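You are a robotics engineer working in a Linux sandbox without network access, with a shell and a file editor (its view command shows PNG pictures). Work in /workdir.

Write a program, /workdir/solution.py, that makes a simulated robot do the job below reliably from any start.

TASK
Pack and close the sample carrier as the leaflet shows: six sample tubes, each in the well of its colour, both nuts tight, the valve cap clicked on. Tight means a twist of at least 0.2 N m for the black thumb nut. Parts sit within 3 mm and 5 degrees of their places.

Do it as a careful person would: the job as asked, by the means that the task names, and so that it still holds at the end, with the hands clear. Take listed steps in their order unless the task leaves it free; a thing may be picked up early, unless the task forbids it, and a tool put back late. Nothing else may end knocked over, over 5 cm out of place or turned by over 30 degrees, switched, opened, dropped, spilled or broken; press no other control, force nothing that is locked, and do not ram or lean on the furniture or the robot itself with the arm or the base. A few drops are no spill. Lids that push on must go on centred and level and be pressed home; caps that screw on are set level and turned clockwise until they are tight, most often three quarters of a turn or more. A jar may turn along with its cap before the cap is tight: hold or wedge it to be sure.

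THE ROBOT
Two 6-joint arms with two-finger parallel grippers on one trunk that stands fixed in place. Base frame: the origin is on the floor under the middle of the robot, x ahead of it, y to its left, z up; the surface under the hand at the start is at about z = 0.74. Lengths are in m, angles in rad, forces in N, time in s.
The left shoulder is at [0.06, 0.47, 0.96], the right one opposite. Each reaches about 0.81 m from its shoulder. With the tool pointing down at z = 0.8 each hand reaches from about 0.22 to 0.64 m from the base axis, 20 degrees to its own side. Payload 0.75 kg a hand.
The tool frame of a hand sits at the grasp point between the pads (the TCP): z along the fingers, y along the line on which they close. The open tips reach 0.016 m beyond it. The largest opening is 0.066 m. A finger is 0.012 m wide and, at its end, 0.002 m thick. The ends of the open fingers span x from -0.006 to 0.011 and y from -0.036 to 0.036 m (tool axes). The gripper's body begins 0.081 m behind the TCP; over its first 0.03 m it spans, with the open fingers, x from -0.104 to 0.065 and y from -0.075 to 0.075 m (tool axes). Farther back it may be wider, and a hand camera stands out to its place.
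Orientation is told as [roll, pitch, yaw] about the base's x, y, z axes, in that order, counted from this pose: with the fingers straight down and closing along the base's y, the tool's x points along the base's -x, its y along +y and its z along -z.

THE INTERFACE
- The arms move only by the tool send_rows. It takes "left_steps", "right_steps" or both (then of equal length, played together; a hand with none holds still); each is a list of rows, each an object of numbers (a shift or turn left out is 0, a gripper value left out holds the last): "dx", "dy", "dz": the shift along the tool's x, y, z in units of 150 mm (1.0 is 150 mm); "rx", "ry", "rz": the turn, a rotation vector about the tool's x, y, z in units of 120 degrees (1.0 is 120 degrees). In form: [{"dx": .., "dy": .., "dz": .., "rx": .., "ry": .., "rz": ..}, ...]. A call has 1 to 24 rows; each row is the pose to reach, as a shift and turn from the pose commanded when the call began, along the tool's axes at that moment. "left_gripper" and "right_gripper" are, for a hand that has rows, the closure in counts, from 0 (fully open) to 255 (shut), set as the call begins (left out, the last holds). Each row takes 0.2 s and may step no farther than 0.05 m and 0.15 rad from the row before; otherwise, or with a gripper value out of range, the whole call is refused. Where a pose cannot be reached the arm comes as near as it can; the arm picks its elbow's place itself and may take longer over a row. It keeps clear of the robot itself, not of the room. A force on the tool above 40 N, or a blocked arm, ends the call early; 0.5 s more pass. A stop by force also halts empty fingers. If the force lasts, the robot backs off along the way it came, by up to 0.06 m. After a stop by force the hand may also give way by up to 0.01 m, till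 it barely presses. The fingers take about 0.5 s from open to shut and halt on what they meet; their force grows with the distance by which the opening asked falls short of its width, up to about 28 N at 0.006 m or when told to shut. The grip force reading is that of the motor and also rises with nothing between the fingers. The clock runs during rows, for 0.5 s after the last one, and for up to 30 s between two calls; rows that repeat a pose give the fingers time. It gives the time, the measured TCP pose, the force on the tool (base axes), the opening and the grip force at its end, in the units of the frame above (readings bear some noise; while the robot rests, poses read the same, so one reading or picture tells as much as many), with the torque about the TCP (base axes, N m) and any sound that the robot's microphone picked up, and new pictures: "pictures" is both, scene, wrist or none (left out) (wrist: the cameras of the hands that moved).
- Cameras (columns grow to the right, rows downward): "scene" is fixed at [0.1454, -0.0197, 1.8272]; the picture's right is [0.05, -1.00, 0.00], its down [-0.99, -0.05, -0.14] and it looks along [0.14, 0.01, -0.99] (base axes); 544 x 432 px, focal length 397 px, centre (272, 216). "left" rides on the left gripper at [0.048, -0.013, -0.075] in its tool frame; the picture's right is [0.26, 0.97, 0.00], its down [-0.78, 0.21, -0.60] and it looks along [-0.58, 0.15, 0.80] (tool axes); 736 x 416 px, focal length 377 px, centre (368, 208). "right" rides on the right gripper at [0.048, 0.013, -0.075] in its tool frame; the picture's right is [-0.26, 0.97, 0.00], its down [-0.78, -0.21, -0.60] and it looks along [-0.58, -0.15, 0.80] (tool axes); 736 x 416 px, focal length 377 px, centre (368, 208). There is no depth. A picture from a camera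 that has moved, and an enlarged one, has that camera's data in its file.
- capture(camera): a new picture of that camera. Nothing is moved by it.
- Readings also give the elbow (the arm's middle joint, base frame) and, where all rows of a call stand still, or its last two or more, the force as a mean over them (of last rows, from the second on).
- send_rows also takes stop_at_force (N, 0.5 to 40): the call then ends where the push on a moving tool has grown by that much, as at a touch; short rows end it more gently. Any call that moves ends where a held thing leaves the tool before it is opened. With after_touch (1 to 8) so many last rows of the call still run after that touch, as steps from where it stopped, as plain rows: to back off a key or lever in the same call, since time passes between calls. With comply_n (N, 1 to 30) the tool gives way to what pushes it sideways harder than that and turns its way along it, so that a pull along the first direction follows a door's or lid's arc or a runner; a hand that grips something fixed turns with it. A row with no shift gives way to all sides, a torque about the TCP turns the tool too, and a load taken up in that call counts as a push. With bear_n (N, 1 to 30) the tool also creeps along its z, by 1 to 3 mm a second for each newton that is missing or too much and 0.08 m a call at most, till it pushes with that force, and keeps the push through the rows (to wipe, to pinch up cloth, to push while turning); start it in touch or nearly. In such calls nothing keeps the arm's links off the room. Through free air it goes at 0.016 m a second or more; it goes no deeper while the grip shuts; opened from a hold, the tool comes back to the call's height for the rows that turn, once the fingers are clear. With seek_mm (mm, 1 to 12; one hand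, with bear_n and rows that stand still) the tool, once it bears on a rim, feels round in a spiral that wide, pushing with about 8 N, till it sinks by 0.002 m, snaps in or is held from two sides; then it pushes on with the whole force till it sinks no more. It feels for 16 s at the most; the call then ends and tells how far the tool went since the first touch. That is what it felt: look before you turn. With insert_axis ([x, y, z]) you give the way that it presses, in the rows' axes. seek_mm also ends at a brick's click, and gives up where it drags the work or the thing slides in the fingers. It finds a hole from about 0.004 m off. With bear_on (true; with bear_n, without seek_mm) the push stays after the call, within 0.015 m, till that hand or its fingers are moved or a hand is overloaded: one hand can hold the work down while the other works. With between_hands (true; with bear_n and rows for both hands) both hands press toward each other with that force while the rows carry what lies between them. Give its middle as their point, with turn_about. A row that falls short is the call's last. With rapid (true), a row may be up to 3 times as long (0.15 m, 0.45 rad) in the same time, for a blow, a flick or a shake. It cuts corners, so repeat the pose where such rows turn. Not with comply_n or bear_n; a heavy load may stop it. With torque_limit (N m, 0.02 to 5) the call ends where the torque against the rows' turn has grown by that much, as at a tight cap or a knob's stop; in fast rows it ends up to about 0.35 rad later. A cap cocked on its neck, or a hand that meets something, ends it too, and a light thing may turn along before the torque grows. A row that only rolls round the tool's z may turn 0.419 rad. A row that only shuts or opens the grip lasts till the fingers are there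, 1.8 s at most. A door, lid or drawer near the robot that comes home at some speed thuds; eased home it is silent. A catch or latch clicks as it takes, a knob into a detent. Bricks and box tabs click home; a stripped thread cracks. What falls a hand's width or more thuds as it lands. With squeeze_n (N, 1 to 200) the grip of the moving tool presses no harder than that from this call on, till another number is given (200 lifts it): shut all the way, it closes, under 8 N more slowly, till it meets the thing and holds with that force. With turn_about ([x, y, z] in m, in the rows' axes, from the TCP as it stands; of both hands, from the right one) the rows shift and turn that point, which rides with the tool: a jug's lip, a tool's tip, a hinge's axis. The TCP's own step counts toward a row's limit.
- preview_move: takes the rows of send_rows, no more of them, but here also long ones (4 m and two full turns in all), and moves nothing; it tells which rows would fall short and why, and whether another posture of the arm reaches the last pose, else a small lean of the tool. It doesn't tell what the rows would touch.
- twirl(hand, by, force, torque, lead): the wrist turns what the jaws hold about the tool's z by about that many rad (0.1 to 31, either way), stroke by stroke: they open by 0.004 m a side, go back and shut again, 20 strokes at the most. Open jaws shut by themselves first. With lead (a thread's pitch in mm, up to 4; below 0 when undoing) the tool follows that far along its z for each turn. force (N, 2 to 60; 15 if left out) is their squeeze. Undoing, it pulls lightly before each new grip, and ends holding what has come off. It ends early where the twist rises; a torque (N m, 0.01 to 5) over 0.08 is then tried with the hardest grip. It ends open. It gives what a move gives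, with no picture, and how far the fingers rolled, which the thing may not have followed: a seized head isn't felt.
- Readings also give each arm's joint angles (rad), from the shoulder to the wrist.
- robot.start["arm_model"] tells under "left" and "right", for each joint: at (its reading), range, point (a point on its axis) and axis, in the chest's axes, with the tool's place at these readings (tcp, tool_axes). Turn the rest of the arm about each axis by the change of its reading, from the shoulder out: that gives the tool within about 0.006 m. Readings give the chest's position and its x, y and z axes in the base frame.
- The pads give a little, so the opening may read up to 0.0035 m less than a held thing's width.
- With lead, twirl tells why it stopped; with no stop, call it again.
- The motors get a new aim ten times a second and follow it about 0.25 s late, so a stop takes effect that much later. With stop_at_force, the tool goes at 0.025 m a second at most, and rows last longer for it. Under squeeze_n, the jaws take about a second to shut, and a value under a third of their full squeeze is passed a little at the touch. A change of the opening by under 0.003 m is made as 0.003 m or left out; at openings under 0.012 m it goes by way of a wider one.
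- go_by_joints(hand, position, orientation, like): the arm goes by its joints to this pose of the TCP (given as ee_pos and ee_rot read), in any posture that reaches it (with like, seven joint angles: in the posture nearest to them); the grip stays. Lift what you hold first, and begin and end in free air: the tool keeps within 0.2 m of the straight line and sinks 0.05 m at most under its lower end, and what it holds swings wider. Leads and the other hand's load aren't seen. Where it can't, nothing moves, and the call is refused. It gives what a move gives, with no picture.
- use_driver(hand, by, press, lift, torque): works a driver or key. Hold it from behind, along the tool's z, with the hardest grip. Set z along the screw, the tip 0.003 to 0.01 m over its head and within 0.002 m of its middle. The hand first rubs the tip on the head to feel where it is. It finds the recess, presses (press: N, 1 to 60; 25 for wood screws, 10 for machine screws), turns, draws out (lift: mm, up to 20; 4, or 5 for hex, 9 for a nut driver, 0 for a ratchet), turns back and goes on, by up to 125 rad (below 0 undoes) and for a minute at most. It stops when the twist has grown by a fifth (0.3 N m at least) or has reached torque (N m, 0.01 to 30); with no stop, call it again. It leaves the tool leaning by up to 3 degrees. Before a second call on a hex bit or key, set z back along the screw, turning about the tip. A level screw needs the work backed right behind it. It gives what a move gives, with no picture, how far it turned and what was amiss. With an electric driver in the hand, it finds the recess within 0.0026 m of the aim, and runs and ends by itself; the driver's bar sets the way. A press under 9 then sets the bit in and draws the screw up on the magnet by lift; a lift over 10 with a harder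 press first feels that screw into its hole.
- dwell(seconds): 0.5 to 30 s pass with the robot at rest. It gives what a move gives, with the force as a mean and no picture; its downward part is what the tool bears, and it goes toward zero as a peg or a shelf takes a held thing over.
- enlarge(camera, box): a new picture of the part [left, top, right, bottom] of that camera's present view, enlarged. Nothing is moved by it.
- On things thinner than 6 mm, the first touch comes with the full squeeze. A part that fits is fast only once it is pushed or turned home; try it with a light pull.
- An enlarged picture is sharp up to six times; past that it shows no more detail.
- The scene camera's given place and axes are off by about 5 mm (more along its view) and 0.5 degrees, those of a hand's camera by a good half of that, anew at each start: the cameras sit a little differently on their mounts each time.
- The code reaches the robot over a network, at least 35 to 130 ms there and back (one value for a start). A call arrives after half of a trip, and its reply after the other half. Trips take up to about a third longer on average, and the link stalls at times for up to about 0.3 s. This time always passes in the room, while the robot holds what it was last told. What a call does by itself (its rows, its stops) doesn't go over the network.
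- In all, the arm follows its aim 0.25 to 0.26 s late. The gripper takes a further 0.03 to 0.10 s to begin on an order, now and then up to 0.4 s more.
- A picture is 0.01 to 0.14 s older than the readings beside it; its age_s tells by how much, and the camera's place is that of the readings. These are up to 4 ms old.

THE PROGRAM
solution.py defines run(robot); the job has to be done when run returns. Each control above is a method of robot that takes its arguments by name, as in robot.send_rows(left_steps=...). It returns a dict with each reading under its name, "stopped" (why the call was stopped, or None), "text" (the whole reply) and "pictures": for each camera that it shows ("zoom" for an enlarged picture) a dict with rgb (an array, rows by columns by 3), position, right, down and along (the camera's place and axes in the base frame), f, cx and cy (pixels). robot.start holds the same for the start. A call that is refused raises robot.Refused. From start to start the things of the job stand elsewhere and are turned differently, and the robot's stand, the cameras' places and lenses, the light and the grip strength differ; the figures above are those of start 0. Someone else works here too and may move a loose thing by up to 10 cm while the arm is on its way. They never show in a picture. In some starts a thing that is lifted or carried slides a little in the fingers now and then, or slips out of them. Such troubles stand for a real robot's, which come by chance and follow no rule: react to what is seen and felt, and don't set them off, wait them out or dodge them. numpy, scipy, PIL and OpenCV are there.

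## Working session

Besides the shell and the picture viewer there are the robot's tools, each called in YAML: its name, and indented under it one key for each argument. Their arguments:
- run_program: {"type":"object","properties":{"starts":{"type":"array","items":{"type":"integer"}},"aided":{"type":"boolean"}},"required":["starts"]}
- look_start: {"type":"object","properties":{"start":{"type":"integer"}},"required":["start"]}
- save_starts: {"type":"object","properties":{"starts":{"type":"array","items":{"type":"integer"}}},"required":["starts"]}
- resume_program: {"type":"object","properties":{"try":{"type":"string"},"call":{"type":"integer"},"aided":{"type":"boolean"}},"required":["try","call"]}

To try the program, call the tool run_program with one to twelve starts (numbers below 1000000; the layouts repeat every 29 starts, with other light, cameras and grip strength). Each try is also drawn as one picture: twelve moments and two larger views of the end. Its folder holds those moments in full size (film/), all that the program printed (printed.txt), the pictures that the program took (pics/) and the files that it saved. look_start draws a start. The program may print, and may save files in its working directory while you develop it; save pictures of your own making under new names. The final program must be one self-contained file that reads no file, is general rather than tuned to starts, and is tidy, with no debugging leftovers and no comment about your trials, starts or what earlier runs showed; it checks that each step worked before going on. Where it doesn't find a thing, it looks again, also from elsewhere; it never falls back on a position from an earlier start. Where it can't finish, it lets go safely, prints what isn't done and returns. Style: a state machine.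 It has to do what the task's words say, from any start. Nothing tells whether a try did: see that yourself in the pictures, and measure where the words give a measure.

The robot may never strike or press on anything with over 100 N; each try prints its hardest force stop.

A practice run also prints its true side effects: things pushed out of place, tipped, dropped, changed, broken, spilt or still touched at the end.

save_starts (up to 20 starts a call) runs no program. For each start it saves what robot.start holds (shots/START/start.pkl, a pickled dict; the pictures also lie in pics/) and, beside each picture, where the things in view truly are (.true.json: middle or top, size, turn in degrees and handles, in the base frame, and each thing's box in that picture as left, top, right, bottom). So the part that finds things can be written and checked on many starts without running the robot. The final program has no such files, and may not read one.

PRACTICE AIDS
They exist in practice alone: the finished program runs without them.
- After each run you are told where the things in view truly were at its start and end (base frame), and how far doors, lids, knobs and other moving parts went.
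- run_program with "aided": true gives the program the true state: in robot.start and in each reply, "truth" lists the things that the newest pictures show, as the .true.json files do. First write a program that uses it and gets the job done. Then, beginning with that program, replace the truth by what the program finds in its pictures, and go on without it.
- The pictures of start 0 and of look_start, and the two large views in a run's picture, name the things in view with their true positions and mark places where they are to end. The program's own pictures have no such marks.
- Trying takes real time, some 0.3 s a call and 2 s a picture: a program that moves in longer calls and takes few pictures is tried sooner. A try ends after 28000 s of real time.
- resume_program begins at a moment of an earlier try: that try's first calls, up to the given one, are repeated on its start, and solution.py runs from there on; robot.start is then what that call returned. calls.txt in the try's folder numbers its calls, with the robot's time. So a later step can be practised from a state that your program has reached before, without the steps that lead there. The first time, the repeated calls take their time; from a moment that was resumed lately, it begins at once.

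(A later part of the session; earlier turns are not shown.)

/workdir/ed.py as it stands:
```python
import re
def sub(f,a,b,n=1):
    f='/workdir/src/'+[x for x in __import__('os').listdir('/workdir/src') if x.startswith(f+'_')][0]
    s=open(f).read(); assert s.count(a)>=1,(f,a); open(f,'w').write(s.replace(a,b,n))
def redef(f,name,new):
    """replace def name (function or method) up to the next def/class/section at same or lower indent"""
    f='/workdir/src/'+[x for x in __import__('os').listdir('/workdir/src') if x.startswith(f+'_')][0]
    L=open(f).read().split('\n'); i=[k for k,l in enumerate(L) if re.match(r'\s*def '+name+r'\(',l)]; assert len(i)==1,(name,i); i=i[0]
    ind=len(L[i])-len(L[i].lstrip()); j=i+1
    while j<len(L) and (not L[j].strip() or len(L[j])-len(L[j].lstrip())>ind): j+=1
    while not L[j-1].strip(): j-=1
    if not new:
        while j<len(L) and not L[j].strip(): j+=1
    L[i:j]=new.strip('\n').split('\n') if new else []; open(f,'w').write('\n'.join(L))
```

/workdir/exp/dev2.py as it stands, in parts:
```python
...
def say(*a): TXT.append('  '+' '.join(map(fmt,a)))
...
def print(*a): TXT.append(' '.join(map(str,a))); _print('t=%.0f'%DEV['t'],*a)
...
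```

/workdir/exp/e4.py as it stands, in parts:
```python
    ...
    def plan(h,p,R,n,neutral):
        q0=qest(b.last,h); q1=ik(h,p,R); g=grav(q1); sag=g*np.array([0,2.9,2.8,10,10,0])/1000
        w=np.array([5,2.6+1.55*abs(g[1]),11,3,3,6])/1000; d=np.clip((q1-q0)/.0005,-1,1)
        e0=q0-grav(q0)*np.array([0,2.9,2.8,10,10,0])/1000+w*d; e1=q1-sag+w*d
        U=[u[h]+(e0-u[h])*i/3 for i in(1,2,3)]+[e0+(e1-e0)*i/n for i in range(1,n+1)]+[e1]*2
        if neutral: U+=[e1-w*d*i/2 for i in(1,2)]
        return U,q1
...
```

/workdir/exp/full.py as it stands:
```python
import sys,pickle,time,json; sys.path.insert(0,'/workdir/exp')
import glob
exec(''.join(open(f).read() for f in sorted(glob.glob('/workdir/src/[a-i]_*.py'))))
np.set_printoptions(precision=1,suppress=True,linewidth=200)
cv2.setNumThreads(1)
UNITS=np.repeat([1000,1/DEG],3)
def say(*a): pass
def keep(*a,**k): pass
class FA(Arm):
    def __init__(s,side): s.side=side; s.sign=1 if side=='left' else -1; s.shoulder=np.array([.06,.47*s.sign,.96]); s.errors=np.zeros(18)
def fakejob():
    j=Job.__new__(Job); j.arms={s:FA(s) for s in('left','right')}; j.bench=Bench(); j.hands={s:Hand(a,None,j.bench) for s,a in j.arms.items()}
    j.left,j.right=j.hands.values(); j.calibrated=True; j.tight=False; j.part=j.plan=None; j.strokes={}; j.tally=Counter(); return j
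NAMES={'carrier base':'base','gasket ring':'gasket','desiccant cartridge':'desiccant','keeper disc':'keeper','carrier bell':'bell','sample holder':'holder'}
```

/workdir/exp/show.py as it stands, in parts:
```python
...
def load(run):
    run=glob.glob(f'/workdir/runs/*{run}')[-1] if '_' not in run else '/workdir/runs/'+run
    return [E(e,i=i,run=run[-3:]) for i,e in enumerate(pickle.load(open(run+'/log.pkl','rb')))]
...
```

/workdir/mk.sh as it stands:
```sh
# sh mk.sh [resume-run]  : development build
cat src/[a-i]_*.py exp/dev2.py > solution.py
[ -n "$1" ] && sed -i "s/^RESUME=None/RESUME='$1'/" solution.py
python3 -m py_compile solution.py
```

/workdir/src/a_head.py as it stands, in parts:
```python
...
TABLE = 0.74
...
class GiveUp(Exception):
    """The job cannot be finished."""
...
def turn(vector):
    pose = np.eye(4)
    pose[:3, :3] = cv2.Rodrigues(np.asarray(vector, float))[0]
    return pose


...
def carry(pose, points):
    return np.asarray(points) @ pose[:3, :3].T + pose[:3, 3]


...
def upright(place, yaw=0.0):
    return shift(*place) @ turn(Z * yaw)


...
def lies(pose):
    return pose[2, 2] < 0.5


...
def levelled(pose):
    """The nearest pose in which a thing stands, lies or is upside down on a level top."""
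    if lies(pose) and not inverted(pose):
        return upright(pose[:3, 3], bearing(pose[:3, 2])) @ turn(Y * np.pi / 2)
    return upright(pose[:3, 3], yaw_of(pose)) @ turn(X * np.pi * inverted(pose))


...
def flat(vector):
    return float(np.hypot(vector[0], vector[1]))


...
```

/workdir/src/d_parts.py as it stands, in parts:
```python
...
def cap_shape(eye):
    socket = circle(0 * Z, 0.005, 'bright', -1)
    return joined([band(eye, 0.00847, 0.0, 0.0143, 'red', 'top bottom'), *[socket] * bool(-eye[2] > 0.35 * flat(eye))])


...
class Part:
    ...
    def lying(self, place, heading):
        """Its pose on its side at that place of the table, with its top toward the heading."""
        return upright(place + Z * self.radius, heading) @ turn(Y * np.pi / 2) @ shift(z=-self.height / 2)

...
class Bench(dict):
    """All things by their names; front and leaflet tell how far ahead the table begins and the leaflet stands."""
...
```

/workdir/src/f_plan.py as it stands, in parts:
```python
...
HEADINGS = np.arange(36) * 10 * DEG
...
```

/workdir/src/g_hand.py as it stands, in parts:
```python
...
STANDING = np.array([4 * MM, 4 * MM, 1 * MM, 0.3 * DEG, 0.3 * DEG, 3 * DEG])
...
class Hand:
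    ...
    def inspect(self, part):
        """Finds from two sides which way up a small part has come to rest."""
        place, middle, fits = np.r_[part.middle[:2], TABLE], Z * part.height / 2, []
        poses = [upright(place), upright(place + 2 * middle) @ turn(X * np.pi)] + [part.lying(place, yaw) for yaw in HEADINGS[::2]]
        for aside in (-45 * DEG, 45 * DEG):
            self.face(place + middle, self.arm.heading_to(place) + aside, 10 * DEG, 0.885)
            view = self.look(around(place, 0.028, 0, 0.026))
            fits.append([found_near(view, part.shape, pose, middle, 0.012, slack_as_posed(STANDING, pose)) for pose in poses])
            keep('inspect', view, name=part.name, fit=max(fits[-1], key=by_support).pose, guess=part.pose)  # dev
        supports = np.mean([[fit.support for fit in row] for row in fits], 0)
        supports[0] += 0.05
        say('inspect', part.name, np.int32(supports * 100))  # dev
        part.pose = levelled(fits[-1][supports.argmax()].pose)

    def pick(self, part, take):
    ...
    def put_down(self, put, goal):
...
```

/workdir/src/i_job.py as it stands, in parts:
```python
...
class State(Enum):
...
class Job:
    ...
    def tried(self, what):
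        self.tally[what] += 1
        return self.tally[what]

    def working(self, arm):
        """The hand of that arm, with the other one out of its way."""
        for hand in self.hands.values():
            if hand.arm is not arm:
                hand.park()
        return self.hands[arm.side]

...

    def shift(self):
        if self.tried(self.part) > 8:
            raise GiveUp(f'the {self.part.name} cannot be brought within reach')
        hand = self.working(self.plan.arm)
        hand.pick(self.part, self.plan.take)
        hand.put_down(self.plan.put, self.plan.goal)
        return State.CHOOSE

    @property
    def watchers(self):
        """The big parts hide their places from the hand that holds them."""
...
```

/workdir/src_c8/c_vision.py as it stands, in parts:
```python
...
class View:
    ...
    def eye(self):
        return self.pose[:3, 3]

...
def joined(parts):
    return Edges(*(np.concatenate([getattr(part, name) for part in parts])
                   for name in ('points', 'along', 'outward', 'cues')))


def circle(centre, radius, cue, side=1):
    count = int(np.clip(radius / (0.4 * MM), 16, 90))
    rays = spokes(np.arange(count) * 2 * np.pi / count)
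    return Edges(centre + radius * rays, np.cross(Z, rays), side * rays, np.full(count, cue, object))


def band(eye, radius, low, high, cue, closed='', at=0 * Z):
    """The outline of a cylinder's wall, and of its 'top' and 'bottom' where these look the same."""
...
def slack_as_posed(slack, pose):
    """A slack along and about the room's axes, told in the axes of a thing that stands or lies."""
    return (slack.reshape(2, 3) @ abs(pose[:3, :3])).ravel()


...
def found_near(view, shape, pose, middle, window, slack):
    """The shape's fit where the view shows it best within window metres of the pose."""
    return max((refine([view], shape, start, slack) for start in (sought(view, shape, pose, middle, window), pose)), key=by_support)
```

View /workdir/v/a.png

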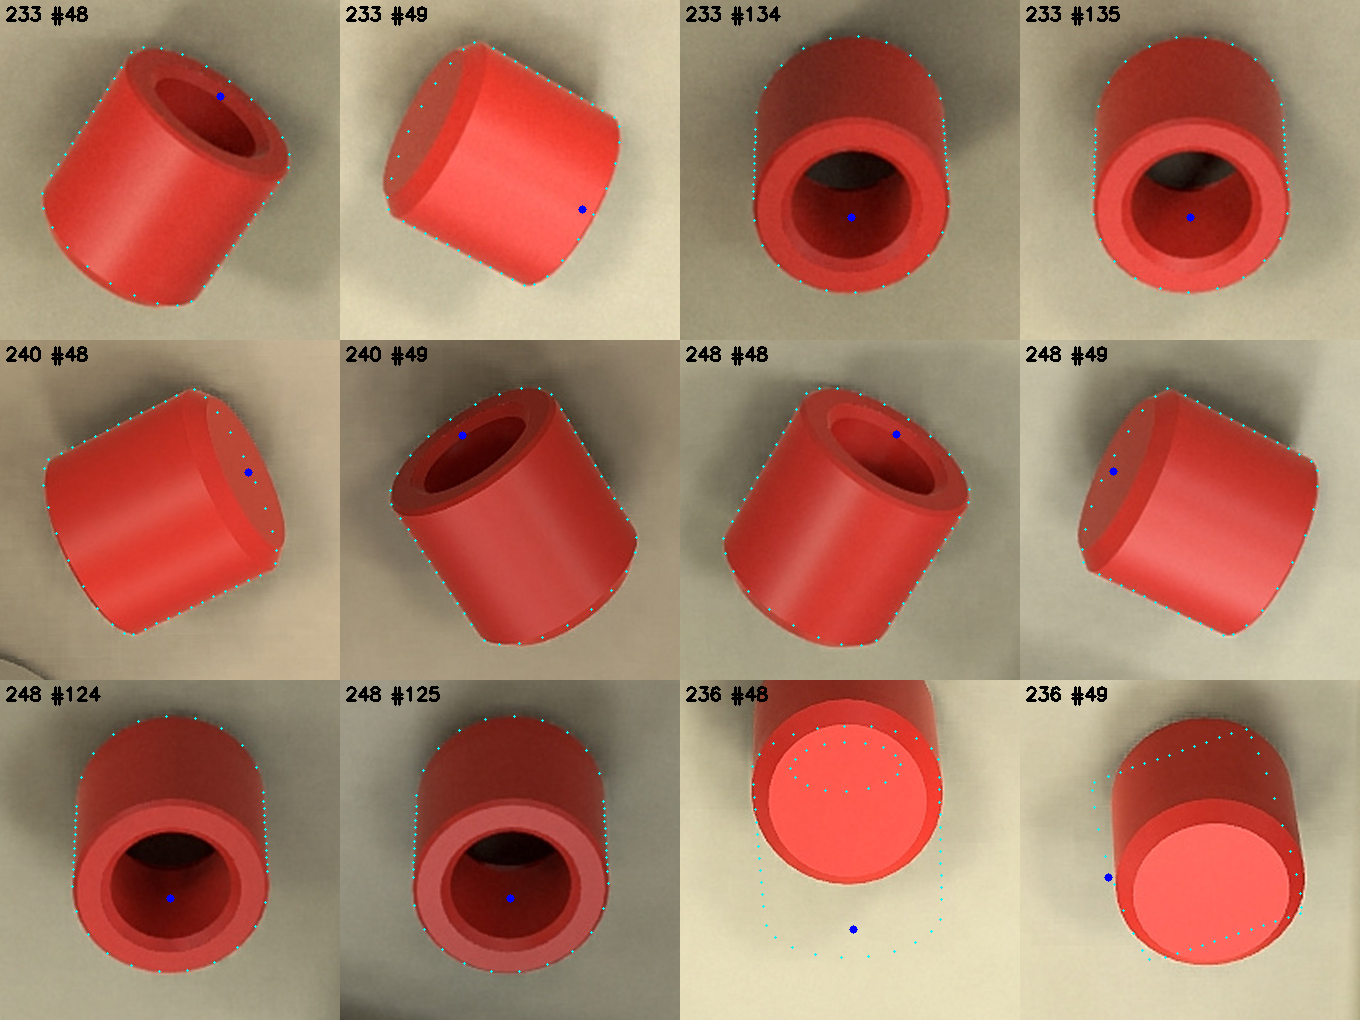

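```bash
cd /workdir/exp; cat > c10.py <<'EOF'
from show import *
import os
B=Bench()
def capshape(r,z,cue):
    def s(eye):
        socket=circle(Z*z,r,cue,-1)
        return joined([band(eye,0.00847,0.0,0.0143,'red','top bottom'),*[socket]*bool(-eye[2]>0.3*flat(eye))])
    return s
for run in ('233','240','242','245','248'):
    L=[e for e in load('035_start'+run) if e['tag']=='inspect']
    for a,b in list(zip(L[::2],L[1::2])):
        p=B[a['name']]; pl=np.r_[carry(a['fit'],Z*.007)[:2],TABLE]; m=Z*p.height/2
        if 'nut' in p.name and not lies(b['fit']): continue
        poses=[upright(pl),upright(pl+2*m)@turn(X*np.pi)]+[p.lying(pl,y) for y in HEADINGS[::2]]
        o=''
        for sh in ([capshape(.0051,.0008,'bright'),capshape(.0059,0,'bright'),capshape(.0051,.0008,'any')] if 'cap' in p.name else [p.shape]):
            F=[[found_near(e['v'],sh,g,m,.012,slack_as_posed(STANDING,g)) for g in poses] for e in (a,b)]
            s=np.mean([[(f.support-.5)*f.count for f in r] for r in F],0); k=s[2:].argmax(); opp=max(s[2:][(k+9+d)%18] for d in(-1,0,1))
            o+=' | up %3d inv %3d lie %3d(%d) opp %3d'%(s[0],s[1],s[2+k],k,opp)
        print(run,a['i'],p.name[-3:],o)
EOF
python3 c10.py
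```

```text
233 48 cap  | up -11 inv -18 lie  17(12) opp  16 | up -11 inv -18 lie  16(3) opp  15 | up -11 inv -19 lie  17(13) opp  16
233 53 nut  | up -19 inv -16 lie  15(13) opp  -7
233 58 nut  | up  15 inv  29 lie  -9(13) opp -10
233 80 nut  | up  15 inv  29 lie  -9(13) opp -12
233 84 cap  | up -10 inv -20 lie  16(12) opp  16 | up -10 inv -20 lie  16(3) opp  14 | up -10 inv -20 lie  16(3) opp  15
233 134 cap  | up  21 inv  26 lie  -7(4) opp  -8 | up  21 inv  16 lie  -7(4) opp  -9 | up  21 inv  26 lie  -7(4) opp  -8
240 48 cap  | up -11 inv -18 lie  15(5) opp  15 | up -11 inv -19 lie  15(14) opp  14 | up -11 inv -18 lie  15(14) opp  13
240 53 cap  | up  21 inv  13 lie  -6(9) opp -10 | up  21 inv  13 lie  -6(9) opp  -9 | up  21 inv  13 lie  -6(9) opp  -9
240 75 cap  | up  21 inv  13 lie  -6(9) opp  -9 | up  21 inv  13 lie  -6(9) opp -10 | up  21 inv  13 lie  -6(9) opp  -9
240 96 cap  | up  21 inv  13 lie  -7(9) opp -10 | up  21 inv  13 lie  -7(9) opp  -9 | up  21 inv  13 lie  -7(9) opp -10
242 48 cap  | up -11 inv -18 lie  16(3) opp  14 | up -11 inv -18 lie  16(4) opp  14 | up -11 inv -18 lie  16(3) opp  15
242 53 cap  | up  21 inv  13 lie  -7(10) opp -10 | up  21 inv  13 lie  -7(10) opp  -9 | up  21 inv  13 lie  -7(10) opp -10
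242 58 nut  | up -17 inv -18 lie  15(15) opp   1
242 82 nut  | up -17 inv -18 lie  16(15) opp   1
242 84 cap  | up  21 inv  13 lie  -6(5) opp -10 | up  21 inv  13 lie  -6(5) opp -10 | up  21 inv  13 lie  -6(5) opp  -9
242 114 cap  | up  21 inv  13 lie  -6(10) opp  -9 | up  21 inv  13 lie  -6(10) opp  -9 | up  21 inv  13 lie  -6(10) opp  -9
245 48 cap  | up -13 inv -20 lie  17(12) opp  12 | up -13 inv -19 lie  16(4) opp  13 | up -13 inv -19 lie  16(13) opp  12
245 53 cap  | up  21 inv  13 lie  -7(5) opp -10 | up  21 inv  13 lie  -7(5) opp -11 | up  21 inv  13 lie  -7(5) opp -10
245 75 cap  | up  21 inv  13 lie  -6(5) opp -10 | up  21 inv  13 lie  -6(5) opp  -9 | up  21 inv  13 lie  -6(5) opp -10
245 96 cap  | up  21 inv  13 lie  -5(5) opp -10 | up  21 inv  13 lie  -5(5) opp -10 | up  21 inv  13 lie  -5(5) opp -10
248 48 cap  | up -11 inv -19 lie  16(4) opp  15 | up -11 inv -18 lie  16(4) opp  14 | up -11 inv -16 lie  16(4) opp  15
248 53 nut  | up -18 inv -17 lie  13(12) opp  -4
248 58 nut  | up  14 inv  29 lie  -8(7) opp -11
248 80 nut  | up  14 inv  29 lie  -9(7) opp -10
248 84 cap  | up -12 inv -19 lie  15(4) opp  15 | up -12 inv -18 lie  15(4) opp  14 | up -12 inv -17 lie  15(4) opp  15
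248 124 cap  | up  21 inv  27 lie  -7(6) opp  -8 | up  21 inv  18 lie  -7(6) opp  -8 | up  21 inv  27 lie  -7(6) opp -11
```

```bash
cd /workdir; python3 - <<'EOF'
from ed import *
sub('d','''socket = circle(0 * Z, 0.005, 'bright', -1)''','''socket = circle(Z * 0.0008, 0.0051, 'bright', -1)''')
sub('g','''        supports = np.mean([[fit.support for fit in row] for row in fits], 0)
        supports[0] += 0.05
        say('inspect', part.name, np.int32(supports * 100))  # dev
        part.pose = levelled(fits[-1][supports.argmax()].pose)
''','''        scores = np.mean([[(fit.support - 0.5) * fit.count for fit in row] for row in fits], 0)
        say('inspect', part.name, np.int32(scores))  # dev
        if scores.max() > 0:
            part.pose = levelled(fits[-1][scores.argmax()].pose)
''')
redef('i','shift','''
    def shift(self):
        """Moves a part to another place on the table; one that has been stood up is looked at anew."""
        if self.tried(self.part) > 8:
            raise GiveUp(f'the {self.part.name} cannot be brought within reach')
        hand, stood_up = self.working(self.plan.arm), lies(self.part.pose) and not lies(self.plan.goal)
        hand.pick(self.part, self.plan.take)
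        hand.put_down(self.plan.put, self.plan.goal)
        return State.RECOVER if stood_up else State.CHOOSE
''')
EOF
cd exp; python3 show.py 035_start233,035_start236 "tag in('locate','hold') and 'tube' in name and i>75" 4 12; grep -A14 "^PICK green" ../runs/034_start238/trace.txt | cut -c1-160 | head -50
```

```text
12
PICK green tube t=367 call=229 cpu=24
  #94 locate
  locate [-0.7 -0.6  0.6] 0.63 61
  #95 locate
  locate [-0.5  0.1  0.5] 0.50 52
  settle 5 5.31
  gap 21.40 [ 4.4  2.6  6.2  0.3 -0.1 -0.1]
SEAT green tube t=391 call=246 cpu=24
Setback in SEAT: the left arm did not get where it was sent
RECOVER green tube t=400 call=249 cpu=24
  #98 hold
  hold [ 0.2 -2.4 -0.3 -2.2  0.2 -0. ] 0.66 60
  put down [-1.1  0.9  0.2]
SURVEY green tube t=421 call=261 cpu=24
  survey {'desiccant': 0.57} red:192,-174 yellow:271,-193 green:248,50 desiccant:196,170 keeper:284,-75 bell:438,484 firstnut:491,264 secondnut:404,288 valvecap
--
PICK green tube t=500 call=333 cpu=34
  #134 locate
  locate [0.4 0.6 0.7] 0.83 116
  #135 locate
  locate [-0.5 -0.2  0.3] 0.80 112
  gap 21.40 [ 0.8  0.8 -0.5 -0.   0.2 -0.1]
SEAT green tube t=518 call=343 cpu=34
  #137 base
  base left [-0.4 -0.1  0.2 -0.2 -0.1 -0.1] 0.92 206
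  #138 hold
  hold [-0.1 -0.1 -0.5  0.1  0.4 -1.3] 0.71 74
  settle 1 0.46
  entering [ 0.1 -0.7  3.3]
  rubbed [ 0.4 -0.1  0.8]
  home [ 0.4 -0.1  2.7]
```

View /workdir/v/a.png

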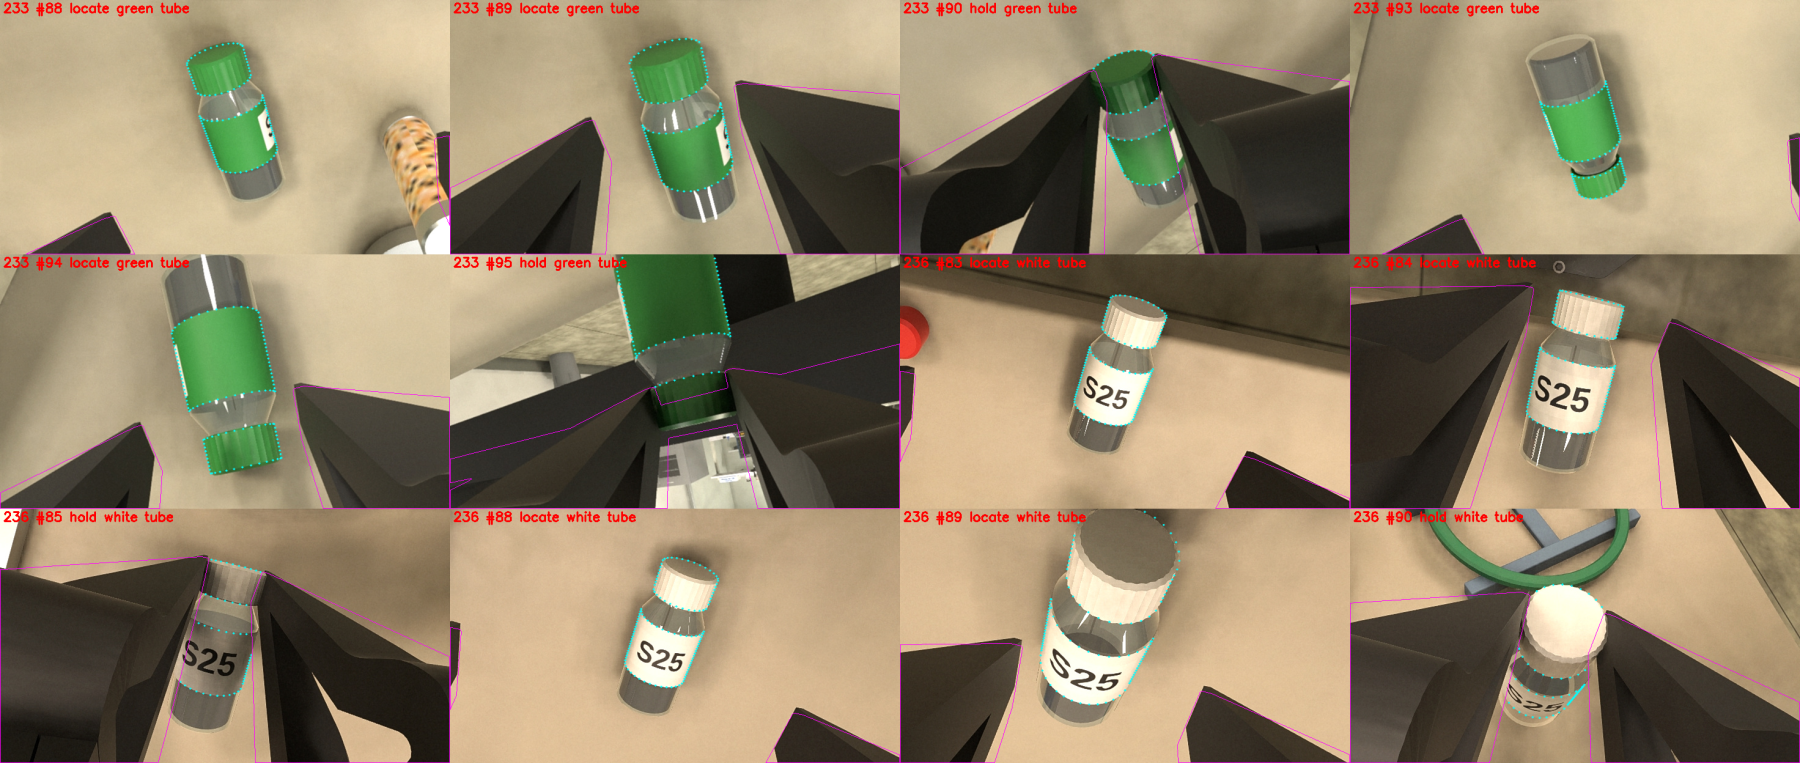

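```bash
cd /workdir; sh mk.sh; python3 exp/lint.py solution.py | grep -v "unused local"; cd exp; python3 p4.py 17 18 21 22 2>&1 | cut -c1-200
```

```text
unused globals {'run', 'os'}
unused methods set()
unknown attrs {'SPAN', 'values', 'CORNER'}
long lines 16
18 27s  gre>r3.4 | red>r2.4 | whi>r1.4 | st1 l l5 a60 | sec:r1.2 | l l5 a60 | r l14 a60
17 39s  ora>r3.1 | blu>r1.7 | red>r4.9 | kee>r1.5 | st1 l l5 a59 | sec>l2.0 | sec:r1.3 | l l5 a59 | r l20 a55
21 17s  red>r2.3 | ora>r1.4 | st1 l l5 a59 | l l5 a59 | l l5 a59
22 23s  val>l1.4! | ora:l3.5 | st1 l l5 a60 | l l5 a60 | l l5 a60
```

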